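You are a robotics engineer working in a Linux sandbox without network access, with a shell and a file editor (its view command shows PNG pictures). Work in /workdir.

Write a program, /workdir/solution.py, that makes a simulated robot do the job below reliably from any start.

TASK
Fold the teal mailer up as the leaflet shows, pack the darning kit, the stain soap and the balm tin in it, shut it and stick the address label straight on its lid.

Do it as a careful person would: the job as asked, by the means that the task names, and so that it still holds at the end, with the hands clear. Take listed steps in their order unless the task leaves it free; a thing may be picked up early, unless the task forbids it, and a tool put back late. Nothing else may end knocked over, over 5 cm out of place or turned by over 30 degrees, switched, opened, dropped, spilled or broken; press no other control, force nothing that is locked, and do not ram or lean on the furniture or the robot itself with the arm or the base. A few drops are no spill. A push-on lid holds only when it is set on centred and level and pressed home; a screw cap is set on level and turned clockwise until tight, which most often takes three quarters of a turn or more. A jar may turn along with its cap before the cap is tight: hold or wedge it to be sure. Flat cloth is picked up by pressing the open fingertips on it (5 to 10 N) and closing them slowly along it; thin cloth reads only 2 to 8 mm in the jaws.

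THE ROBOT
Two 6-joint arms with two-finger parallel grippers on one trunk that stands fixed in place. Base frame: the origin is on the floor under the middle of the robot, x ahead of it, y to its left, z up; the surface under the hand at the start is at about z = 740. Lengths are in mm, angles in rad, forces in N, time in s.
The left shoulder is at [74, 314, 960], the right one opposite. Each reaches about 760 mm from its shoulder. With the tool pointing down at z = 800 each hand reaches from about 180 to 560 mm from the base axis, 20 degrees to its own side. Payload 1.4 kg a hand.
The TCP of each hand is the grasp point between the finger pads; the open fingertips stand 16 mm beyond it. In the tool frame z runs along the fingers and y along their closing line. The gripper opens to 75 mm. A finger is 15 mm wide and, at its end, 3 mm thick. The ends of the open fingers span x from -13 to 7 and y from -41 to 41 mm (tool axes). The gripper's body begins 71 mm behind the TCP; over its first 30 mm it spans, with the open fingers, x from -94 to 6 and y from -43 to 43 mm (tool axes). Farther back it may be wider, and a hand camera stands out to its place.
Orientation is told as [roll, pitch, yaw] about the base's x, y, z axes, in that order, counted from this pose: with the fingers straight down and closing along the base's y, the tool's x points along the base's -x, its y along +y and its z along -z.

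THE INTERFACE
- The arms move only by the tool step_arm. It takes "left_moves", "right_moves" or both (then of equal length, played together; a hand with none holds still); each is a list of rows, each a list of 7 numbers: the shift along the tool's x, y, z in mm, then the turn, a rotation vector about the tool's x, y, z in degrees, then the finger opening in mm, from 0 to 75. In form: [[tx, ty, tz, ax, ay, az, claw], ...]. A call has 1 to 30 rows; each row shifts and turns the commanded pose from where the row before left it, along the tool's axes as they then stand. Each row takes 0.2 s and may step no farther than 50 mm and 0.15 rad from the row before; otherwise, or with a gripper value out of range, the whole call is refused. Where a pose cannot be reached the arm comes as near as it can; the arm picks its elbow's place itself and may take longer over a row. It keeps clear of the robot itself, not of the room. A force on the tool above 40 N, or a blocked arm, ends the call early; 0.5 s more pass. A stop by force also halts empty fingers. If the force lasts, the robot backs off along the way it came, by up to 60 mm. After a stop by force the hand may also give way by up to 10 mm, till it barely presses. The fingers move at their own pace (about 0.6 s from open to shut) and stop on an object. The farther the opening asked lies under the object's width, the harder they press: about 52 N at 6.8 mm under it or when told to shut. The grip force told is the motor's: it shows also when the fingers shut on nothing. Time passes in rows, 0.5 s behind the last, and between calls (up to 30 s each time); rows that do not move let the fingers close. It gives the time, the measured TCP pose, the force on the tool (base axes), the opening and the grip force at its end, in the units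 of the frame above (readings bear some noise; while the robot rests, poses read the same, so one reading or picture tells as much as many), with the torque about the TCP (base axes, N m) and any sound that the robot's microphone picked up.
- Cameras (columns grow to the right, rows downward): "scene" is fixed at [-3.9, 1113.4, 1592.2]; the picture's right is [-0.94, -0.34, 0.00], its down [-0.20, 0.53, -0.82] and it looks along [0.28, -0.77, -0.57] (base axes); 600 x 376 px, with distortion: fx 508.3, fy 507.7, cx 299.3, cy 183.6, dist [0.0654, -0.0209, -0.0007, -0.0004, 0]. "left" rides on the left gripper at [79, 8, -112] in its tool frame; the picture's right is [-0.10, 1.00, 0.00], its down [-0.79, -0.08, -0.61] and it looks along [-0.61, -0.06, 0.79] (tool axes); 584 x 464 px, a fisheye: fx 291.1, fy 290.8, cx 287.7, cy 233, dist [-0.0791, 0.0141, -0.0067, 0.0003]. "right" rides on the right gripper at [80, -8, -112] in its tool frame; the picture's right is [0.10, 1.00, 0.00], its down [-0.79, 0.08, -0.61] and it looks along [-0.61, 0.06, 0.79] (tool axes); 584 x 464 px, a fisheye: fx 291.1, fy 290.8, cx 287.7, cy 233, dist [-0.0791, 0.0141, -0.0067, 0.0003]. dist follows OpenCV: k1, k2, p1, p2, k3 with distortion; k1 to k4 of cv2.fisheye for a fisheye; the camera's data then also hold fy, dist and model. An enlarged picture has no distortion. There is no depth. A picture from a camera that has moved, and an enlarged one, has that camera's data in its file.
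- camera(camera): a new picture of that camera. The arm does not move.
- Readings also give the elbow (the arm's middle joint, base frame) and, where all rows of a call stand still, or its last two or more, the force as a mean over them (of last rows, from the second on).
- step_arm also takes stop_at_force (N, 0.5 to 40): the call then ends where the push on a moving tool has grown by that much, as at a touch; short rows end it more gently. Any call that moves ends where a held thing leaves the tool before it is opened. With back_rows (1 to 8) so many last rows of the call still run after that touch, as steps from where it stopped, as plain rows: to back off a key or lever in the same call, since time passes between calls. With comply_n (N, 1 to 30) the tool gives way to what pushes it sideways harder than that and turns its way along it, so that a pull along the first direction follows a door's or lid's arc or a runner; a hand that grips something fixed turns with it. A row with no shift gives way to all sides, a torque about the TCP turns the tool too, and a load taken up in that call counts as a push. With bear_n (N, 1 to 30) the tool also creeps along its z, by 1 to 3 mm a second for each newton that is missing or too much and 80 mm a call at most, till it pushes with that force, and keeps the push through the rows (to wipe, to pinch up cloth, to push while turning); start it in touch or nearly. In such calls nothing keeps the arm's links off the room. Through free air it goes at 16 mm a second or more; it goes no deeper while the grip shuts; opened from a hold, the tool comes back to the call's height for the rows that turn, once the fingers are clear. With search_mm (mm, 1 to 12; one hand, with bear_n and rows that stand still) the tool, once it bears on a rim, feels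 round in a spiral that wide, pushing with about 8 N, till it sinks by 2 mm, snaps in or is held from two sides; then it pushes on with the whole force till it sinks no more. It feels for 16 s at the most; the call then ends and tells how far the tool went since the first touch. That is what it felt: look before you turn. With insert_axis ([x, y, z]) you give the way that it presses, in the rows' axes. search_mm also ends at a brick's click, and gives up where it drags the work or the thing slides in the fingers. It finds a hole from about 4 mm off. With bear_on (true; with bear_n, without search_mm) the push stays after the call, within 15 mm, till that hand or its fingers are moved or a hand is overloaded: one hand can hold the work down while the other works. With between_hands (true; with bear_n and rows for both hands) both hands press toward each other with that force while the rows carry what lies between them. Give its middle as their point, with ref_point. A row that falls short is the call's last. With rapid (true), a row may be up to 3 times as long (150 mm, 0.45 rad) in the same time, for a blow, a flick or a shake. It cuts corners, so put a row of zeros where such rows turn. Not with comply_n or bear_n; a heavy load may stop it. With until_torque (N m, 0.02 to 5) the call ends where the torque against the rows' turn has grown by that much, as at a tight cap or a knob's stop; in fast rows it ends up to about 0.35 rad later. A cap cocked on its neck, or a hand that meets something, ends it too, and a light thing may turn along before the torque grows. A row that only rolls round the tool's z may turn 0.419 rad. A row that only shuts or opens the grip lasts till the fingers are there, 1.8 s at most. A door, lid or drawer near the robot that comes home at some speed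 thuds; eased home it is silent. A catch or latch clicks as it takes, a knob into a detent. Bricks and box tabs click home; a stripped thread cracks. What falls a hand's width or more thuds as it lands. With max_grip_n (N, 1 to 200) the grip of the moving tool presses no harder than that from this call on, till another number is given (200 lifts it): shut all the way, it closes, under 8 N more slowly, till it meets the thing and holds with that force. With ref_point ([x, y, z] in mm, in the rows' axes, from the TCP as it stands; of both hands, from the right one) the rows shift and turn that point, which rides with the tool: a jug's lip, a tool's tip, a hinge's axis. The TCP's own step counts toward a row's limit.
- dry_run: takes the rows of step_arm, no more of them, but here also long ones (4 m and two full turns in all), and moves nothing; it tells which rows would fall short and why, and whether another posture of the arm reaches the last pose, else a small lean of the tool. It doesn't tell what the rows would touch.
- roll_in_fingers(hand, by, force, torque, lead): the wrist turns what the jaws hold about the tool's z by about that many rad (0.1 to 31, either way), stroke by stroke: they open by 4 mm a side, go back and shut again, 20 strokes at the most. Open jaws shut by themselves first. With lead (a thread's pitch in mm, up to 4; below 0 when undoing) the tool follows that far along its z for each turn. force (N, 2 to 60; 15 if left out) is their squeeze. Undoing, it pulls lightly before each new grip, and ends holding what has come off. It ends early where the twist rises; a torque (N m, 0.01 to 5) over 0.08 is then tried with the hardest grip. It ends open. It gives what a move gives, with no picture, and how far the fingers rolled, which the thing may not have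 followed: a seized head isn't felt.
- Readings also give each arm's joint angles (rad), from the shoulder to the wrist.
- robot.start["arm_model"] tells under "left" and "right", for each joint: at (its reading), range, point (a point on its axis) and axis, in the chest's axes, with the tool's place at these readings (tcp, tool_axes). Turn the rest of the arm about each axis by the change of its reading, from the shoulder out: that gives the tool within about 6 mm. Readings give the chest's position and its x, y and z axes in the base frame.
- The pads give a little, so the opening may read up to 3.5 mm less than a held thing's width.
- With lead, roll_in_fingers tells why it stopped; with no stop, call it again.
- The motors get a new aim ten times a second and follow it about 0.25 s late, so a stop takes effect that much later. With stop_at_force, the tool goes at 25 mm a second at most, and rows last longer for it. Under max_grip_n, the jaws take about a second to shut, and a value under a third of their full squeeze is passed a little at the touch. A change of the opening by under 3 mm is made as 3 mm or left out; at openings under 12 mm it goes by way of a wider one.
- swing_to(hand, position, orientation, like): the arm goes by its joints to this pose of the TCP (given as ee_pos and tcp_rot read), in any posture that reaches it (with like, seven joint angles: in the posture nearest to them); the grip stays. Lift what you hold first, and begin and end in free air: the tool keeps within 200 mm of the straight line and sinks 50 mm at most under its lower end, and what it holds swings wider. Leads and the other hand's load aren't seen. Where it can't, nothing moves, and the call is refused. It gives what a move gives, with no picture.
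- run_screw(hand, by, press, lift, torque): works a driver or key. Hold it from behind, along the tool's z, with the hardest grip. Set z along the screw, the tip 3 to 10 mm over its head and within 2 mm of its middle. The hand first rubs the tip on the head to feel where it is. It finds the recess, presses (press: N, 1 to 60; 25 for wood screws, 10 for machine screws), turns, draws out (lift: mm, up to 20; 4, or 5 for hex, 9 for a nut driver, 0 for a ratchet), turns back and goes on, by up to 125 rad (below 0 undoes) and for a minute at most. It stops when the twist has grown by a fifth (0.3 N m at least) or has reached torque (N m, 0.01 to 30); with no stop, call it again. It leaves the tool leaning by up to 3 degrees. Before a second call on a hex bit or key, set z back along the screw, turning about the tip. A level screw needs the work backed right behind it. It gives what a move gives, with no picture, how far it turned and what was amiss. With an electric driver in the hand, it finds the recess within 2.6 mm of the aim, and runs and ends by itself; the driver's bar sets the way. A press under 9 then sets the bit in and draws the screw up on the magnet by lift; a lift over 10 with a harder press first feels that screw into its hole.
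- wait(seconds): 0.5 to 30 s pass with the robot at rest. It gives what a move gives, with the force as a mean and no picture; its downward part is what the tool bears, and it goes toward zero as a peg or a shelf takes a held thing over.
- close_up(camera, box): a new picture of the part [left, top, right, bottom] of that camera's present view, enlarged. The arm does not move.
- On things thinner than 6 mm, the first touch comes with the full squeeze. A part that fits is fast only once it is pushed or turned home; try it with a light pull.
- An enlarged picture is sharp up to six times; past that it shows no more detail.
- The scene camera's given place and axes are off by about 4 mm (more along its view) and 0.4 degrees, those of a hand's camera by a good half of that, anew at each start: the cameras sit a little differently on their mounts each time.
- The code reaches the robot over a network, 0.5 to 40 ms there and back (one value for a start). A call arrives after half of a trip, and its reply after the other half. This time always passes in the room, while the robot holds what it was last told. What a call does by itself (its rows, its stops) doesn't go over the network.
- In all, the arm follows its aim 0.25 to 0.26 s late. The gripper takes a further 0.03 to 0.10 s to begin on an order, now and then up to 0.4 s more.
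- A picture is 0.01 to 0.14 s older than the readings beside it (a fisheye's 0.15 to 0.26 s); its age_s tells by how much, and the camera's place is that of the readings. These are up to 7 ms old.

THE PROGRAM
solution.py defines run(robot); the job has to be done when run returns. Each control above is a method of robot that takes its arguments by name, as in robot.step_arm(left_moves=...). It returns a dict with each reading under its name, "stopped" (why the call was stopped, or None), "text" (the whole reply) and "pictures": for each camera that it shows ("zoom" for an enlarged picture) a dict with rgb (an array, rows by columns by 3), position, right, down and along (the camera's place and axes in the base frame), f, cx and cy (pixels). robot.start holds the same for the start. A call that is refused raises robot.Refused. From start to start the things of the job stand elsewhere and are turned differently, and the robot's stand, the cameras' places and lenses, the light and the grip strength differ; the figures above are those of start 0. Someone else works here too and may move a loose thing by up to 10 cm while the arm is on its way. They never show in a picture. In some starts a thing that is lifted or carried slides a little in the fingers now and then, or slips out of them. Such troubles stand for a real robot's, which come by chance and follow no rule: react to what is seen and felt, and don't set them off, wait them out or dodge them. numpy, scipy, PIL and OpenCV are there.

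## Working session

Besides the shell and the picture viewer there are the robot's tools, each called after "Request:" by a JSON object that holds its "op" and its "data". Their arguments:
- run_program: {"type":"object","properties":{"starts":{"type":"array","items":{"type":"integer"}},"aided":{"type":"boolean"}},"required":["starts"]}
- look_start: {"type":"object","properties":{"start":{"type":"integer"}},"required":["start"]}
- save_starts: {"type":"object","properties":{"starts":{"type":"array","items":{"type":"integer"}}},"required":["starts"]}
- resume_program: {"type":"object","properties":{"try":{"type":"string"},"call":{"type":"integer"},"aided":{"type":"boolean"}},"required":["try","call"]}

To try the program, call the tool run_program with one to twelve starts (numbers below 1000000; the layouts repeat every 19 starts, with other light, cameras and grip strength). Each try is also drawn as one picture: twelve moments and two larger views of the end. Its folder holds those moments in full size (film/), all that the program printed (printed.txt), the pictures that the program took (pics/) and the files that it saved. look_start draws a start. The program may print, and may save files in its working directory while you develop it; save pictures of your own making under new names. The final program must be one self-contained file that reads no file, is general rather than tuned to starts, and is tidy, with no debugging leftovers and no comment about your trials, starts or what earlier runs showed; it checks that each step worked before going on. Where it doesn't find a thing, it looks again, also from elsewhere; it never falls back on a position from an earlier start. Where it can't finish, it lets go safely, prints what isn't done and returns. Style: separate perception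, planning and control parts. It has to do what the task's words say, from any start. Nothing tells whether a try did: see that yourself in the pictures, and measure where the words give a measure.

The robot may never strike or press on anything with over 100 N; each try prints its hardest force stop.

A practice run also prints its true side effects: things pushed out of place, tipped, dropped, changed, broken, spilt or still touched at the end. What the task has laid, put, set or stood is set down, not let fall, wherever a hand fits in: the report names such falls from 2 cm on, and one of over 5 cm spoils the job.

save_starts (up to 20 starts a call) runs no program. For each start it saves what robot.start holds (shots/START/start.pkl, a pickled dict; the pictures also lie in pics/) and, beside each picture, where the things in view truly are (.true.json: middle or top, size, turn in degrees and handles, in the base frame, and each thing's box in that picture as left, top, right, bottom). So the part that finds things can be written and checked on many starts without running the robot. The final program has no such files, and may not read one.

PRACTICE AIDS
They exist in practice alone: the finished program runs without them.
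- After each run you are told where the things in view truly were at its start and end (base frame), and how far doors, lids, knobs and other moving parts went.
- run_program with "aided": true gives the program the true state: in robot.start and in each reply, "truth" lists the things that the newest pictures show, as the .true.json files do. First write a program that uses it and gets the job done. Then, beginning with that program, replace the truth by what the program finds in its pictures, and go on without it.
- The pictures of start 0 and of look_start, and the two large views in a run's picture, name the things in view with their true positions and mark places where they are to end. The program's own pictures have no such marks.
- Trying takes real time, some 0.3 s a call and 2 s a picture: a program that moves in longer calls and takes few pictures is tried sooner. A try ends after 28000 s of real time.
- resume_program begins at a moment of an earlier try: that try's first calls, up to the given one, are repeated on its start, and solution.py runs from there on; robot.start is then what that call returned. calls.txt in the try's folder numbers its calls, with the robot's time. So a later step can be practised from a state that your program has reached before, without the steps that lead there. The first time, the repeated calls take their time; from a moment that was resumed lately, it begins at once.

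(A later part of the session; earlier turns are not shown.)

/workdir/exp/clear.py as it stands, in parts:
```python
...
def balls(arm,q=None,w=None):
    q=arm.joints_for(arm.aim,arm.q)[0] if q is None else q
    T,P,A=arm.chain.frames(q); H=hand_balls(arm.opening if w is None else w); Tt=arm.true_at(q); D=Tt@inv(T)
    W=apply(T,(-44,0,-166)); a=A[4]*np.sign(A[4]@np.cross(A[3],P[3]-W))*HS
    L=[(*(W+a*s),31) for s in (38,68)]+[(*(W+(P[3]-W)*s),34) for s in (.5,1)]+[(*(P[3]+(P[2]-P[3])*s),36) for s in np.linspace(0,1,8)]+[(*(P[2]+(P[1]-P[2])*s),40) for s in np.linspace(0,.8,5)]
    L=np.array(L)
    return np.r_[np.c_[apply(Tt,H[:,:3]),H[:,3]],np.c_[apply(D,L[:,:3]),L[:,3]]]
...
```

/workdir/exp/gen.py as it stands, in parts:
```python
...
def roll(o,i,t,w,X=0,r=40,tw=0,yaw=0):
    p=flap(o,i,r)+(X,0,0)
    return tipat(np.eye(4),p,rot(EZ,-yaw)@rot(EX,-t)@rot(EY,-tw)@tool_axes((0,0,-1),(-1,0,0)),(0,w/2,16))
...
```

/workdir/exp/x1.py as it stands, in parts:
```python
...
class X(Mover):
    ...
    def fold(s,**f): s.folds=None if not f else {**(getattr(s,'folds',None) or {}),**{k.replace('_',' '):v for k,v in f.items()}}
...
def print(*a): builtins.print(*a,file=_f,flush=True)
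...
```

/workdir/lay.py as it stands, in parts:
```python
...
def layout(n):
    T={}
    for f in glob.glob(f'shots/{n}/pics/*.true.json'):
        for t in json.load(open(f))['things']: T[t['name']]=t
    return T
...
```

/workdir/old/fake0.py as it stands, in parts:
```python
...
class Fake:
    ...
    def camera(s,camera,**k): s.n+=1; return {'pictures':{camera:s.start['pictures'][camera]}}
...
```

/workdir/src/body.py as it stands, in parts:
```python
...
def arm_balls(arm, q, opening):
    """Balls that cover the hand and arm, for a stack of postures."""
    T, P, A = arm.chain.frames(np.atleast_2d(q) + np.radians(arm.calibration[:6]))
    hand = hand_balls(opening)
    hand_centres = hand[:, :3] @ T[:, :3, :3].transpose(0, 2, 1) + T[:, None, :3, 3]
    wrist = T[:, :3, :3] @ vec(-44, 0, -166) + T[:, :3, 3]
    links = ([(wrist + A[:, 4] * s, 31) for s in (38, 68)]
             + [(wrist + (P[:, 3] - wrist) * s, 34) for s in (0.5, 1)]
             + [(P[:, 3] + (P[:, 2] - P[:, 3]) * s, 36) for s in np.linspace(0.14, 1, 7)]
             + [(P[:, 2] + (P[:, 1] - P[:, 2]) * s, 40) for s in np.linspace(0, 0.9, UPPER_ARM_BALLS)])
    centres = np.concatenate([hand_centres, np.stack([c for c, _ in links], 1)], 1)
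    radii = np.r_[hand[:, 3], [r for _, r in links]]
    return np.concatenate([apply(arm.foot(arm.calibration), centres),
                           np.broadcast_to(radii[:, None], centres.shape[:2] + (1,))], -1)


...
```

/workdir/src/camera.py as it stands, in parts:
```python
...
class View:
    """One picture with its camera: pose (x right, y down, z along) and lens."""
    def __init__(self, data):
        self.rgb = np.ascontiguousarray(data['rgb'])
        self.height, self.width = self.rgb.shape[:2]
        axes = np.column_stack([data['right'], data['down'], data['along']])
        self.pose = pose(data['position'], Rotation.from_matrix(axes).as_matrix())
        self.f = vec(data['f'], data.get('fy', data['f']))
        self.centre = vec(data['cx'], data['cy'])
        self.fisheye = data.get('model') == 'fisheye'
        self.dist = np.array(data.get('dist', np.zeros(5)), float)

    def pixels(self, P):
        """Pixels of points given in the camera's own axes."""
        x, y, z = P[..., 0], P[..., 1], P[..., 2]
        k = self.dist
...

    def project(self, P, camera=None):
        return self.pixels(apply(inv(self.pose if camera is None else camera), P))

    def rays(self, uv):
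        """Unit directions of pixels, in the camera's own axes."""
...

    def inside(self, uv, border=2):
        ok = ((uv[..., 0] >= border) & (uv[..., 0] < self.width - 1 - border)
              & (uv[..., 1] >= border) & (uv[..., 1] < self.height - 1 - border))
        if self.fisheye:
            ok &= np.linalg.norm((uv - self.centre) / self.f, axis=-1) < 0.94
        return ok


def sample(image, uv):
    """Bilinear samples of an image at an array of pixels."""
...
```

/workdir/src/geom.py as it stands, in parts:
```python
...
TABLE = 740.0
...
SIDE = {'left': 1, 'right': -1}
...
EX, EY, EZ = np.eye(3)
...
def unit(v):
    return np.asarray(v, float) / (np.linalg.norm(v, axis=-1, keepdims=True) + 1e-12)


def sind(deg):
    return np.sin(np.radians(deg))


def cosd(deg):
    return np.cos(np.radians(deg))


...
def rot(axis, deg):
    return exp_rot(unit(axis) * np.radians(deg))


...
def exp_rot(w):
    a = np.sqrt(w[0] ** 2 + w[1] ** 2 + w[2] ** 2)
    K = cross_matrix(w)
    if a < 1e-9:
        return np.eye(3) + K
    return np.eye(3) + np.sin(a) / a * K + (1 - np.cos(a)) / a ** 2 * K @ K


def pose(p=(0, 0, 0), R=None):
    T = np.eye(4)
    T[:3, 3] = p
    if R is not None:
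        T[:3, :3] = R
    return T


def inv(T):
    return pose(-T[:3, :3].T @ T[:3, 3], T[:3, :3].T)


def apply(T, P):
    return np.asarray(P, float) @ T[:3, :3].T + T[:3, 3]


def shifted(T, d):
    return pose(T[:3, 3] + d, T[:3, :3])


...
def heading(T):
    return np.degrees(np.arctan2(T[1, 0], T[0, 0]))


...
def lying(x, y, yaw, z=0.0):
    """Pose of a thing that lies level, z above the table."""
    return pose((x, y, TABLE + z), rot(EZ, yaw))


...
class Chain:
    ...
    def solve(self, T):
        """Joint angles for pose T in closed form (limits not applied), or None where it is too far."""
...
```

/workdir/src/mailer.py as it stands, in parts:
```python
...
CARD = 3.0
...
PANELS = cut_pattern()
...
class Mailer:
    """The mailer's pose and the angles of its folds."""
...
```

```bash
cd /workdir && python3 - <<'E'
s=open('src/body.py').read()
s=s.replace('''    links = ([(wrist + A[:, 4] * s, 31) for s in (38, 68)]''','''    motor = A[:, 4] * np.sign(A[0, 4] @ np.cross(A[0, 3], P[0, 3] - wrist[0]))
    links = ([(wrist + motor * s, 31) for s in (38, 68)]''')
open('src/body.py','w').write(s)
s=open('src/camera.py').read()
s=s.replace('''    def project(self, P, camera=None):
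        return self.pixels(apply(inv(self.pose if camera is None else camera), P))
''','''    def project(self, P):
        return self.pixels(apply(inv(self.pose), P))
''')
s=s.replace('''        self.dist = np.array(data.get('dist', np.zeros(5)), float)
''','''        self.dist = np.array(data.get('dist', np.zeros(5)), float)
        self.red, green, blue = cv2.split(self.rgb.astype(np.float32))
        self.teal = np.minimum(1 - (self.red + 4) / ((green + blue) / 2 + 4), 2 * (green + 4) / (blue + 4) - 1.25)
        self.clear = np.ones((self.height, self.width), np.float32)
''')
s=s.replace('''    def inside(self, uv, border=2):
        ok = ((uv[..., 0] >= border) & (uv[..., 0] < self.width - 1 - border)
              & (uv[..., 1] >= border) & (uv[..., 1] < self.height - 1 - border))
        if self.fisheye:
            ok &= np.linalg.norm((uv - self.centre) / self.f, axis=-1) < 0.94
        return ok
''','''    def hide(self, balls):
        """Marks as not clear what balls (x, y, z, radius) cover, and the black rim round a fisheye's picture."""
        u, v = np.meshgrid(np.arange(1.5, self.width, 4), np.arange(1.5, self.height, 4))
        uv = np.stack([u, v], -1)
        centres = apply(inv(self.pose), balls[:, :3])
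        distance = np.linalg.norm(centres, axis=1)
        far = distance > balls[:, 3] + 50
        edge = np.sqrt(1 - (balls[far, 3] / distance[far]) ** 2)
        clear = (self.rays(uv) @ unit(centres[far]).T < edge).all(-1)
        if self.fisheye:
            clear &= np.linalg.norm((uv - self.centre) / self.f, axis=-1) < 0.96
        self.clear = cv2.resize(clear.astype(np.float32), (self.width, self.height))

    def sees(self, uv):
        inside = (uv >= 2).all(-1) & (uv < (self.width - 3, self.height - 3)).all(-1)
        return inside & (sample(self.clear, uv) > 0.5)

    def hues(self, table):
        """Redness, blueness and brightness of each pixel, compared with the table's colour."""
        ratio = (cv2.GaussianBlur(self.rgb, (0, 0), 0.6).astype(np.float32) + 2) / np.float32(table + 2)
        return np.log(ratio[..., 0] / ratio[..., 1]), np.log(ratio[..., 2] / ratio[..., 1]), ratio.mean(-1)
''')
open('src/camera.py','w').write(s)
E
cat > src/outline.py <<'E'
import cv2
import numpy as np
from geom import *
from camera import *
from mailer import *

TEAL = 0.27


def outline_samples():
    """Points along all panels' edges in the flat blank: panel, place, direction and outward normal."""
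    rows = []
    for index, (_, _, _, outline) in enumerate(PANELS.values()):
        spin = np.sign(np.cross(outline, np.roll(outline, -1, 0))[:, 2].sum())
        for a, b in zip(outline, np.roll(outline, -1, 0)):
            n, along = max(1, int(np.linalg.norm(b - a) / 6)), unit(b - a)
            rows += [(index, a + (b - a) * (i + 0.5) / n, along, spin * np.cross(along, EZ)) for i in range(n)]
    return [np.array(column) for column in zip(*rows)]


def carried_by(name):
    """Which panels turn with a panel's fold."""
    def lineage(panel):
        return [] if panel is None else [panel] + lineage(PANELS[panel][0])
    return np.array([name in lineage(panel) for panel in PANELS])


SAMPLES = outline_samples()
CARRIED = {name: carried_by(name) for name in PANELS}


class Silhouette:
    """The points of the mailer's outline that stand against the background in one view."""

    def __init__(self, view, poses):
        panel, place, along, outward = SAMPLES
        R = poses[panel, :3, :3]
        P = np.einsum('nab,nb->na', R, place) + poses[panel, :3, 3]
        along, outward = np.einsum('nab,nb->na', R, along), np.einsum('nab,nb->na', R, outward)
        covered = np.zeros((view.height, view.width), np.uint8)
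        uv = view.project(P)
        for index in range(len(poses)):
            cv2.fillPoly(covered, [np.int32(np.clip(uv[panel == index], -999, 1999) * 8)], 1, shift=3)
        across = unit(np.cross(along, P - view.pose[:3, 3]))
        across *= np.sign((across * outward).sum(1))[:, None]
        P = P + across * (CARD / 2 * np.abs((across * R[:, :, 2]).sum(1)))[:, None]
        uv = view.project(P)
        normal = unit((view.project(P + along) - uv)[:, ::-1] * (1, -1))
        scale = ((view.project(P + across) - uv) * normal).sum(1)
        normal *= np.sign(scale)[:, None]
        scale = np.abs(scale)
        outside = uv + normal * np.maximum(4, 4 * scale)[:, None]
        keep = (view.sees(uv) & view.sees(outside) & (sample(covered, outside) == 0)
                & (sample(covered, uv - normal * (2 + 2 * scale)[:, None]) == 1))
        self.view, self.panel, self.points, self.across = view, panel[keep], P[keep], across[keep]
        self.uv, self.normal, self.scale = uv[keep], normal[keep], scale[keep]

    def edges(self, reach):
        """How far out (pixels) the nearest step from teal to a pale ground lies, and where there is one."""
        step = 0.5 if reach < 10 else 1.0
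        s = np.arange(-reach - 3, reach + 3.01, step)
        uv = self.uv[:, None] + self.normal[:, None] * s[:, None]
        red, teal, k = sample(self.view.red, uv), sample(self.view.teal, uv), int(3 / step)
        rise = (red[:, 2:] - red[:, :-2])[:, k - 1:1 - k]
        s = s[k:-k]
        fits = ((teal[:, :-2 * k] > TEAL) & (teal[:, 2 * k:] < TEAL - 0.1) & (red[:, 2 * k:] > 1.35 * red[:, :-2 * k] + 16)
                & self.view.sees(uv[:, k:-k]))
        peak = (rise >= np.roll(rise, 1, 1)) & (rise >= np.roll(rise, -1, 1)) & (rise > 6 * step)
        merit = np.where(fits & peak, rise / (1 + (2 * s / reach) ** 2), 0)[:, 1:-1]
        best, row = merit.argmax(1) + 1, np.arange(len(merit))
        a, b, c = rise[row, best - 1], rise[row, best], rise[row, best + 1]
        return s[best] + step * 0.5 * (a - c) / np.minimum(a - 2 * b + c, -1e-3), merit.max(1) > 0

    def verdict(self):
        """For each point, whether the picture confirms it and whether it speaks against it."""
        offset, found = self.edges(4)
        slack = np.maximum(2.0, 2.0 * self.scale)
        step = self.normal * (slack + 2)[:, None]
        inner, outer = sample(self.view.teal, self.uv - step), sample(self.view.teal, self.uv + step)
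        bright = sample(self.view.red, self.uv - step) > 90
        hit = found & (np.abs(offset) < slack)
        return hit, ~hit & ((outer > TEAL) | (inner < TEAL) & bright)


class Fit:
    """The mailer fitted to its outline in some views.

    The guess is trusted to within spread: shifts (mm) and turns (degrees) along the base's axes,
    and degrees by fold for the folds that may differ.
    """

    def __init__(self, views, guess, spread, fold_spread, start=None, reach=30.0):
        self.views, self.guess, self.loose = views, guess, list(fold_spread)
        self.spread = np.r_[spread, list(fold_spread.values())] + 1e-4
        self.change = np.zeros(len(self.spread))
        if start is not None:
            self.change[:len(start)] = start
        for mm in np.geomspace(reach, 2.5, 11):
            self.improve(mm)
        self.mailer = self.changed()
        poses = self.mailer.poses()
        self.hits, self.misses = np.zeros(len(PANELS)), np.zeros(len(PANELS))
        for view in views:
            outline = Silhouette(view, poses)
            for count, which in zip((self.hits, self.misses), outline.verdict() if len(outline.uv) else ()):
                np.add.at(count, outline.panel[which], 1)
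        self.support = self.hits.sum() / (self.hits.sum() + self.misses.sum() + 10)
        self.doubt = np.sqrt(np.diag(np.linalg.inv(self.information)))

    def changed(self):
        T, c = self.guess.T, self.change
        return self.guess.changed(pose(T[:3, 3] + c[:3], exp_rot(np.radians(c[3:6])) @ T[:3, :3]),
                                  {name: self.guess.folds[name] + d for name, d in zip(self.loose, c[6:])})

    def improve(self, reach):
        mailer = self.changed()
        poses = mailer.poses()
        rows, errors, weights = [np.zeros((0, len(self.change)))], [[]], [[]]
        for view in self.views:
            outline = Silhouette(view, poses)
            if len(outline.uv) < 3:
                continue
            offset, found = outline.edges(int(max(3, reach * np.median(outline.scale))))
            P, m, panel, scale = (a[found] for a in (outline.points, outline.across, outline.panel, outline.scale))
            J = [m, np.radians(np.cross(P - mailer.T[:3, 3], m))]
            for name in self.loose:
                T, (_, point, axis, _) = poses[list(PANELS).index(name)], PANELS[name]
                J.append(np.radians(np.cross(P - apply(T, point), m) @ (T[:3, :3] @ axis)) * CARRIED[name][panel])
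            rows.append(np.column_stack(J))
            errors.append(offset[found] / scale)
            weights.append(1 / (4 + 2 / scale ** 2 + 0.5 * reach ** 2 * (reach > 4)))
        J, error, weight = np.vstack(rows), np.concatenate(errors), np.concatenate(weights)
        step = np.zeros(len(self.change))
        for _ in range(4):
            w = weight / (1 + ((error - J @ step) / (0.4 * reach)) ** 2)
            self.information = (J.T * w) @ J + np.diag(self.spread ** -2.0)
            step = np.linalg.solve(self.information, (J.T * w) @ error - self.change / self.spread ** 2)
        self.change += step


def fit_mailer(views, guess, spread, fold_spread):
    """The best fit; where the guess itself does not lead to a good one, others round it are tried."""
    random = np.random.default_rng(0)
    best = Fit(views, guess, spread, fold_spread)
    for attempt in range(24):
        if best.support > 0.9 - 0.006 * attempt:
            break
        start = best.spread * random.normal(size=len(best.spread))
        start[6:] *= attempt % 2
        fit = Fit(views, guess, spread, fold_spread, start, 45.0 if attempt < 4 else 25.0)
        if fit.hits.sum() - fit.misses.sum() > best.hits.sum() - best.misses.sum():
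            best = fit
    return best
E
cat > src/things.py <<'E'
import cv2
import numpy as np
from scipy.optimize import least_squares
from geom import *
from camera import *
from mailer import *
from outline import *

ITEMS = {'darning kit': (75, 48, 17), 'balm tin': (50, 50, 17), 'stain soap': (70, 40, 17)}
LABEL = (90, 60, 0)
FEEDER = (118, 120, 75)
FEEDER_BEHIND_LABEL = 38.0


def colour_mask(view, table, name):
    red, blue, bright = view.hues(table)
    return {'darning kit': (red > 0.13) & (blue > 0.09) & (bright > 0.4),
            'stain soap': (blue < -0.33) & (red < 0.2) & (bright > 0.4),
            'balm tin': (red > 0.13) & (blue < -0.05) & (blue > -3.2 * red) & (bright < 0.72),
            'label': (np.abs(red + 0.04) < 0.12) & (blue > 0.06) & (bright > 0.7),
            'feeder': (bright < 0.45) & (blue > 0.15) & (view.teal < TEAL),
            'table': (np.abs(red) < 0.06) & (np.abs(blue) < 0.09) & (bright > 0.45)}[name]


class TopView:
    """The working area seen from above, as a grid; rows run along x and columns along y."""
    CELL = 4.0
    X, Y = np.arange(40, 960, CELL), np.arange(-800, 800, CELL)

    def __init__(self, views, masks, z=0.0):
        """Each cell gets the mean of the masks, which run from -1 to 1, over the views that see it."""
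        P = np.stack([*np.meshgrid(self.X, self.Y, indexing='ij'), np.full((len(self.X), len(self.Y)), TABLE + z)], -1)
        total, seen = np.zeros(P.shape[:2], np.float32), np.zeros(P.shape[:2], np.float32)
        self.best = np.full(P.shape[:2], -1, np.float32)
        for view, mask in zip(views, masks):
            uv = view.project(P)
            sees = view.sees(uv) & (unit(P - view.pose[:3, 3])[..., 2] < -0.35)
            value = sample(np.float32(mask), uv)
            total, seen, self.best = total + sees * value, seen + sees, np.where(sees, np.maximum(self.best, value), self.best)
        self.map, self.seen = np.float32(total / np.maximum(seen, 1)), seen > 0

    def match(self, shapes, yaws, band):
        """Where polygons with weights, and a band of the opposite round them, fit best: pose and score up to 1."""
        r = int((max(np.linalg.norm(outline, axis=1).max() for outline, _ in shapes) + band) / self.CELL) + 2
        padded, best = cv2.copyMakeBorder(self.map, r, r, r, r, cv2.BORDER_CONSTANT, value=0), (-np.inf, None)
        for yaw in yaws:
            template = np.zeros((2 * r + 1, 2 * r + 1), np.float32)
            for outline, weight in shapes:
                corners = np.asarray(outline)[:, :2] @ rot(EZ, yaw)[:2, :2].T / self.CELL + r
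                cv2.fillPoly(template, [np.int32(corners[:, ::-1] * 8)], weight, shift=3)
            ring = (cv2.distanceTransform(np.uint8(template == 0), cv2.DIST_L2, 3) < band / self.CELL) & (template == 0)
            inner, outer = template > 0, (template < 0) | ring
            template = np.float32(inner / inner.sum() - outer / outer.sum()) / 2
            _, score, _, (column, row) = cv2.minMaxLoc(cv2.matchTemplate(padded, template, cv2.TM_CCORR))
            if score > best[0]:
                best = score, lying(self.X[row], self.Y[column], yaw)
        return best[1], best[0]


def rectangle(size, x=0.0):
    return np.array([(x + a * size[0] / 2, b * size[1] / 2, 0) for a, b in ((1, 1), (-1, 1), (-1, -1), (1, -1))])


def corners_of(name):
    """The corners of an item's solid shape, or of the label, about the middle of its underside."""
    size = ITEMS.get(name, LABEL)
    rim = [rot(EZ, a) @ EX * size[0] / 2 for a in range(0, 360, 10)] if name == 'balm tin' else rectangle(size)
    return np.vstack([rim, np.array(rim) + (0, 0, size[2])])


def rough_blank(views):
    masks = [np.where(v.teal > TEAL, 1, np.where(v.red > 90, -1, 0)) for v in views]
    shapes = [(outline + (-90, 0, 0), 1) for _, _, _, outline in PANELS.values()]
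    T, score = TopView(views, masks).match(shapes, range(-180, 180, 4), 30)
    return T @ pose((-90, 0, 0)) if score > 0.45 else None


def table_colour(view, blank):
    """The colour of the bare table round the blank."""
    ring = [(90 + x, y, 0) for x in range(-160, 200, 20) for y in (-275, -260, 260, 275)]
    ring += [(x, s * y, 0) for x in range(140, 320, 15) for y in (170, 190, 210, 230) for s in (1, -1)]
    uv = view.project(apply(blank, ring))
    colours = sample(view.rgb.astype(np.float32), uv)[view.sees(uv)]
    return np.median(colours, 0) if len(colours) > 10 else None


def rough_item(views, name):
    masks = [2.0 * colour_mask(v, v.table, name) - 1 for v in views]
    shape = corners_of(name)
    T, score = TopView(views, masks, 12).match([(shape[:len(shape) // 2], 1)], range(0, 180, 15), 16)
    return T if score > 0.4 else None


def rough_label(views):
    masks = [2.0 * colour_mask(v, v.table, 'feeder') - 1 for v in views]
    shapes = [(rectangle(FEEDER, FEEDER_BEHIND_LABEL), 1), (rectangle(LABEL), -1)]
    T, score = TopView(views, masks, FEEDER[2]).match(shapes, range(-180, 180, 6), 16)
    return shifted(T, (0, 0, FEEDER[2])) if score > 0.35 else None


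def blob_near(view, name, T, reach):
    """Rays to the rim of the patch of a thing's colour that lies nearest to T, if all of it is in view."""
    mask = np.uint8(colour_mask(view, view.table, name))
    centre = view.project(T[:3, 3])
    scale = view.f[0] / np.linalg.norm(T[:3, 3] - view.pose[:3, 3])
    mask = cv2.morphologyEx(mask, cv2.MORPH_CLOSE, np.ones((int(3 * scale) * 2 + 1,) * 2, np.uint8))
    mask = cv2.morphologyEx(mask, cv2.MORPH_OPEN, np.ones((3, 3), np.uint8))
    expected = cv2.contourArea(cv2.convexHull(np.float32(view.project(apply(T, corners_of(name))))))
    hulls = [cv2.convexHull(c)[:, 0].astype(float) for c in cv2.findContours(mask, cv2.RETR_EXTERNAL, cv2.CHAIN_APPROX_NONE)[0]]
    hulls = [h for h in hulls if 0.45 < cv2.contourArea(np.float32(h)) / expected < 2.0
             and np.linalg.norm(h.mean(0) - centre) < reach * scale]
    if not hulls:
        return None
    hull = min(hulls, key=lambda h: np.linalg.norm(h.mean(0) - centre))
    return hull + 0.4 * unit(hull - hull.mean(0))


def fit_solid(views, name, T, reach=130.0, free=(1, 1, 0, 0, 0, 1)):
    """The pose near T at which a thing's shape covers its patches best, and the misfit (mm); None if unseen.

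    free tells which of the shifts and turns, along T's axes, may change.
    """
    patches = [(v, hull) for v in views for hull in [blob_near(v, name, T, reach)] if hull is not None]
    if not patches:
        return None, np.inf
    ways = np.array([(cosd(a), sind(a)) for a in range(0, 360, 10)])
    corners, free = corners_of(name), np.array(free, bool)

    def placed(x):
        change = np.zeros(6)
        change[free] = x
        return T @ pose(change[:3], exp_rot(np.radians(change[3:])))

    def errors(x):
        P, out = apply(placed(x), corners), []
        for view, hull in patches:
            scale = view.f[0] / np.linalg.norm(P.mean(0) - view.pose[:3, 3])
            out.append(((view.project(P) @ ways.T).max(0) - (hull @ ways.T).max(0)) / scale)
        return np.r_[np.concatenate(out), 1e-3 * x]

    starts = [np.r_[np.zeros(5), yaw][free] for yaw in ((0,) if name in ('label', 'balm tin') else (0, 60, -60))]
    best = min((least_squares(errors, x, loss='soft_l1') for x in starts), key=lambda s: s.cost)
    return placed(best.x), float(np.sqrt(np.mean(best.fun ** 2)))


def leaflet_block(views, blank):
    """A block round whatever stands behind the blank, found by following the bare table away from the robot."""
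    masks = [2.0 * (colour_mask(v, v.table, 'table') | (v.teal > TEAL)) - 1 for v in views]
    top = TopView(views, masks)
    end = apply(blank, (300, 0, 0))
    ends = []
    for column in np.flatnonzero(np.abs(top.Y - end[1]) < 90):
        taken = (top.X > end[0]) & ((top.map[:, column] < 0) | ~top.seen[:, column])
        ends.append(top.X[np.argmax(taken)] if taken.any() else top.X[-1])
    return np.percentile(ends, 20)
E
cat > t.py <<'E'
import sys,pickle,time,numpy as np
sys.path.insert(0,'src')
from things import *; from arms import *; from body import *
from lay import layout
np.set_printoptions(precision=1,suppress=True,linewidth=200)
for n in range(19):
    st=pickle.load(open(f'shots/{n}/start.pkl','rb')); L=layout(n); m=L['teal mailer']; Mt=lying(*m['centre'][:2],m['yaw']+90)
    A=[Arm(h,st) for h in SIDE]; B=np.vstack([arm_balls(a,a.q,75)[0] for a in A])
    V=[View(st['pictures'][c]) for c in('scene','left','right')]
    for v in V: v.hide(B)
    t=time.time(); T=rough_blank(V); s='%2d %.1fs rough %s %.0f'%(n,time.time()-t,(T[:2,3]-Mt[:2,3]),heading(T)-heading(Mt))
    for v in V:
        t=time.time(); f=fit_mailer([v],Mailer(T),(10,10,2,.3,.3,2) if v is V[0] else (25,25,15,3,3,3),{}); s+=' | %d/%d %.1fs %s'%(f.hits.sum(),f.misses.sum(),time.time()-t,f.change)
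    print(s)
E
python3 t.py
```

```text
 0 0.2s rough [-4.  4.] -3 | 126/0 0.0s [ 4.4 -9.7  1.7 -0.3 -0.   2.8] | 220/0 0.0s [15.1 10.3 -1.6  0.9 -2.   3.5] | 256/0 0.0s [-9.2 -8.8  5.5  0.4  2.8  3. ]
 1 0.2s rough [8.9 0.5] -1 | 182/0 0.0s [-0.4  1.8  1.4 -0.  -0.3  1.1] | 244/0 0.0s [-1.9 -7.3  6.5 -1.6 -1.2  2.2] | 230/0 0.0s [-10.7  19.7  14.7   3.7  -0.6  -0.2]
 2 0.2s rough [-7.6 -3.2] 0 | 147/1 0.0s [18.7 12.5  0.1  0.1  0.   0.1] | 216/0 0.0s [-27.8   5.2   0.7   0.5   2.1  -6.3] | 236/0 0.0s [ 0.6 -2.7  2.3 -0.2  1.2 -4. ]
 3 0.2s rough [ 2.  -4.3] 0 | 189/0 0.0s [-6.5  0.8  0.7  0.1  0.   0.3] | 195/0 0.0s [-7.8  3.  10.3 -1.3  0.4 -1.1] | 186/0 0.0s [ 3.2  4.7  2.3  0.  -0.2 -3.2]
 4 0.2s rough [-2.2 -2.6] 1 | 232/0 0.0s [-2.2  2.8  1.7 -0.1 -0.  -1. ] | 253/0 0.0s [12.1 11.3 -3.   0.5  0.3  1.6] | 220/0 0.0s [ 0.3 -3.3 -3.1 -0.8  1.9 -0.3]
 5 0.2s rough [2.2 1.3] 0 | 148/2 0.0s [-3.6 -3.1  0.7  0.  -0.1 -0.4] | 145/1 0.0s [-0.6  0.  -1.1  0.9 -0.3 -0.1] | 195/0 0.0s [-7.3 -3.7  3.7 -0.1  0.8  2.8]
 6 0.2s rough [-3.6 -4.2] -1 | 250/1 0.0s [ 1.2  1.2  1.9  0.2 -0.   0.3] | 197/0 0.0s [14.2  8.5  2.8  1.1 -4.   0.6] | 216/0 0.0s [-8.9  0.5 -4.4 -0.2  2.1  1.6]
 7 0.2s rough [  1.4 -12.8] 0 | 234/0 0.0s [ 3.1  2.   2.  -0.2 -0.2 -0.5] | 252/0 0.0s [-2.1 14.9 -2.6  0.2  1.7  1.7] | 220/0 0.0s [-2.7 -8.5 -9.7 -1.9  2.7 -3.4]
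 8 0.2s rough [-13.5  29.8] 1 | 179/2 0.0s [  3.4 -34.    1.8  -0.   -0.2  -1.2] | 251/0 0.0s [-15.5 -10.5 -13.3   2.7   5.5  -1. ] | 241/0 0.0s [-0.  -3.9  9.2  3.8  0.7  2.4]
 9 0.2s rough [-12.    5.7] 2 | 290/0 0.0s [13.4 -8.5  0.1 -0.   0.  -2.3] | 225/2 0.0s [-6.7  2.  -3.9  0.3  4.5 -0.7] | 240/0 0.0s [-4.1  1.4  5.3  0.9  1.1 -0.1]
10 0.2s rough [-3.  10.3] -1 | 238/0 0.0s [ 1.9 -6.5  2.3  0.2 -0.2  1.8] | 217/0 0.0s [25.2 -9.4  3.6 -0.9  1.9  6.8] | 237/0 0.0s [-10.9  -7.6   1.2   1.8   3.8   0.3]
11 0.2s rough [8.  6.3] -2 | 151/3 0.0s [-16.   -3.8  -0.1   0.    0.    2. ] | 231/0 0.0s [-3.9 -5.4  0.9  0.1 -1.3  1.8] | 226/0 0.0s [-2.8  9.9  9.4  1.9 -2.3  2.7]
12 0.2s rough [-13.2 -19.6] 3 | 284/0 0.0s [ 9.9 11.2  1.6 -0.2 -0.2 -3.6] | 175/1 0.0s [-32.5   0.5   4.6  -0.9   3.5  -6.6] | 169/1 0.0s [  1.    2.9 -11.   -2.5   0.6  -2.2]
13 0.2s rough [-4.   5.7] 3 | 154/4 0.0s [ 11.7 -15.4   1.6  -0.1  -0.2  -3.2] | 213/0 0.0s [12.5 -5.1 -4.8  0.2  1.3 -1.7] | 229/1 0.0s [-5.   1.   2.8  1.2  1.2 -1. ]
14 0.2s rough [  2.5 -10.3] 0 | 229/10 0.0s [-3.8  6.9  2.2 -0.2 -0.1 -0.8] | 253/0 0.0s [ 1.4  4.4  7.4 -1.8  2.5  2.4] | 240/0 0.0s [-1.7  8.7  5.5  0.6 -1.  -4.3]
15 0.2s rough [-3.1  9.5] -1 | 252/1 0.0s [ 0.4 -9.7  0.8  0.  -0.1  1.6] | 201/1 0.0s [21.1 -2.9 -4.8  0.4  2.4  3.9] | 203/0 0.0s [-31.9   7.4  17.1   2.2   2.3   4.4]
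16 0.2s rough [  3.4 -10.2] -1 | 193/7 0.0s [ 6.6  2.2  0.3 -0.1 -0.1  0.9] | 199/1 0.0s [-14.5  -4.    9.8  -2.1   1.2  -0.9] | 241/0 0.0s [-8.6  7.3  3.8 -0.2  1.1  1.5]
17 0.2s rough [ 0.8 -9.6] -1 | 167/0 0.0s [-2.5 -2.4  1.  -0.1 -0.1  1.5] | 186/0 0.0s [-4.4  6.7  3.1 -0.7 -0.4 -0.1] | 203/1 0.0s [ 0.6 14.   6.   0.5 -1.7  6.8]
18 0.2s rough [15.   2.7] 3 | 163/1 0.0s [-9.3 -3.5  0.5 -0.1 -0.1 -2.7] | 185/0 0.0s [-10.   11.8 -11.4   2.2   3.5   0.3] | 194/0 0.0s [-7.1 -1.5  3.5 -0.4 -2.  -2.1]
```

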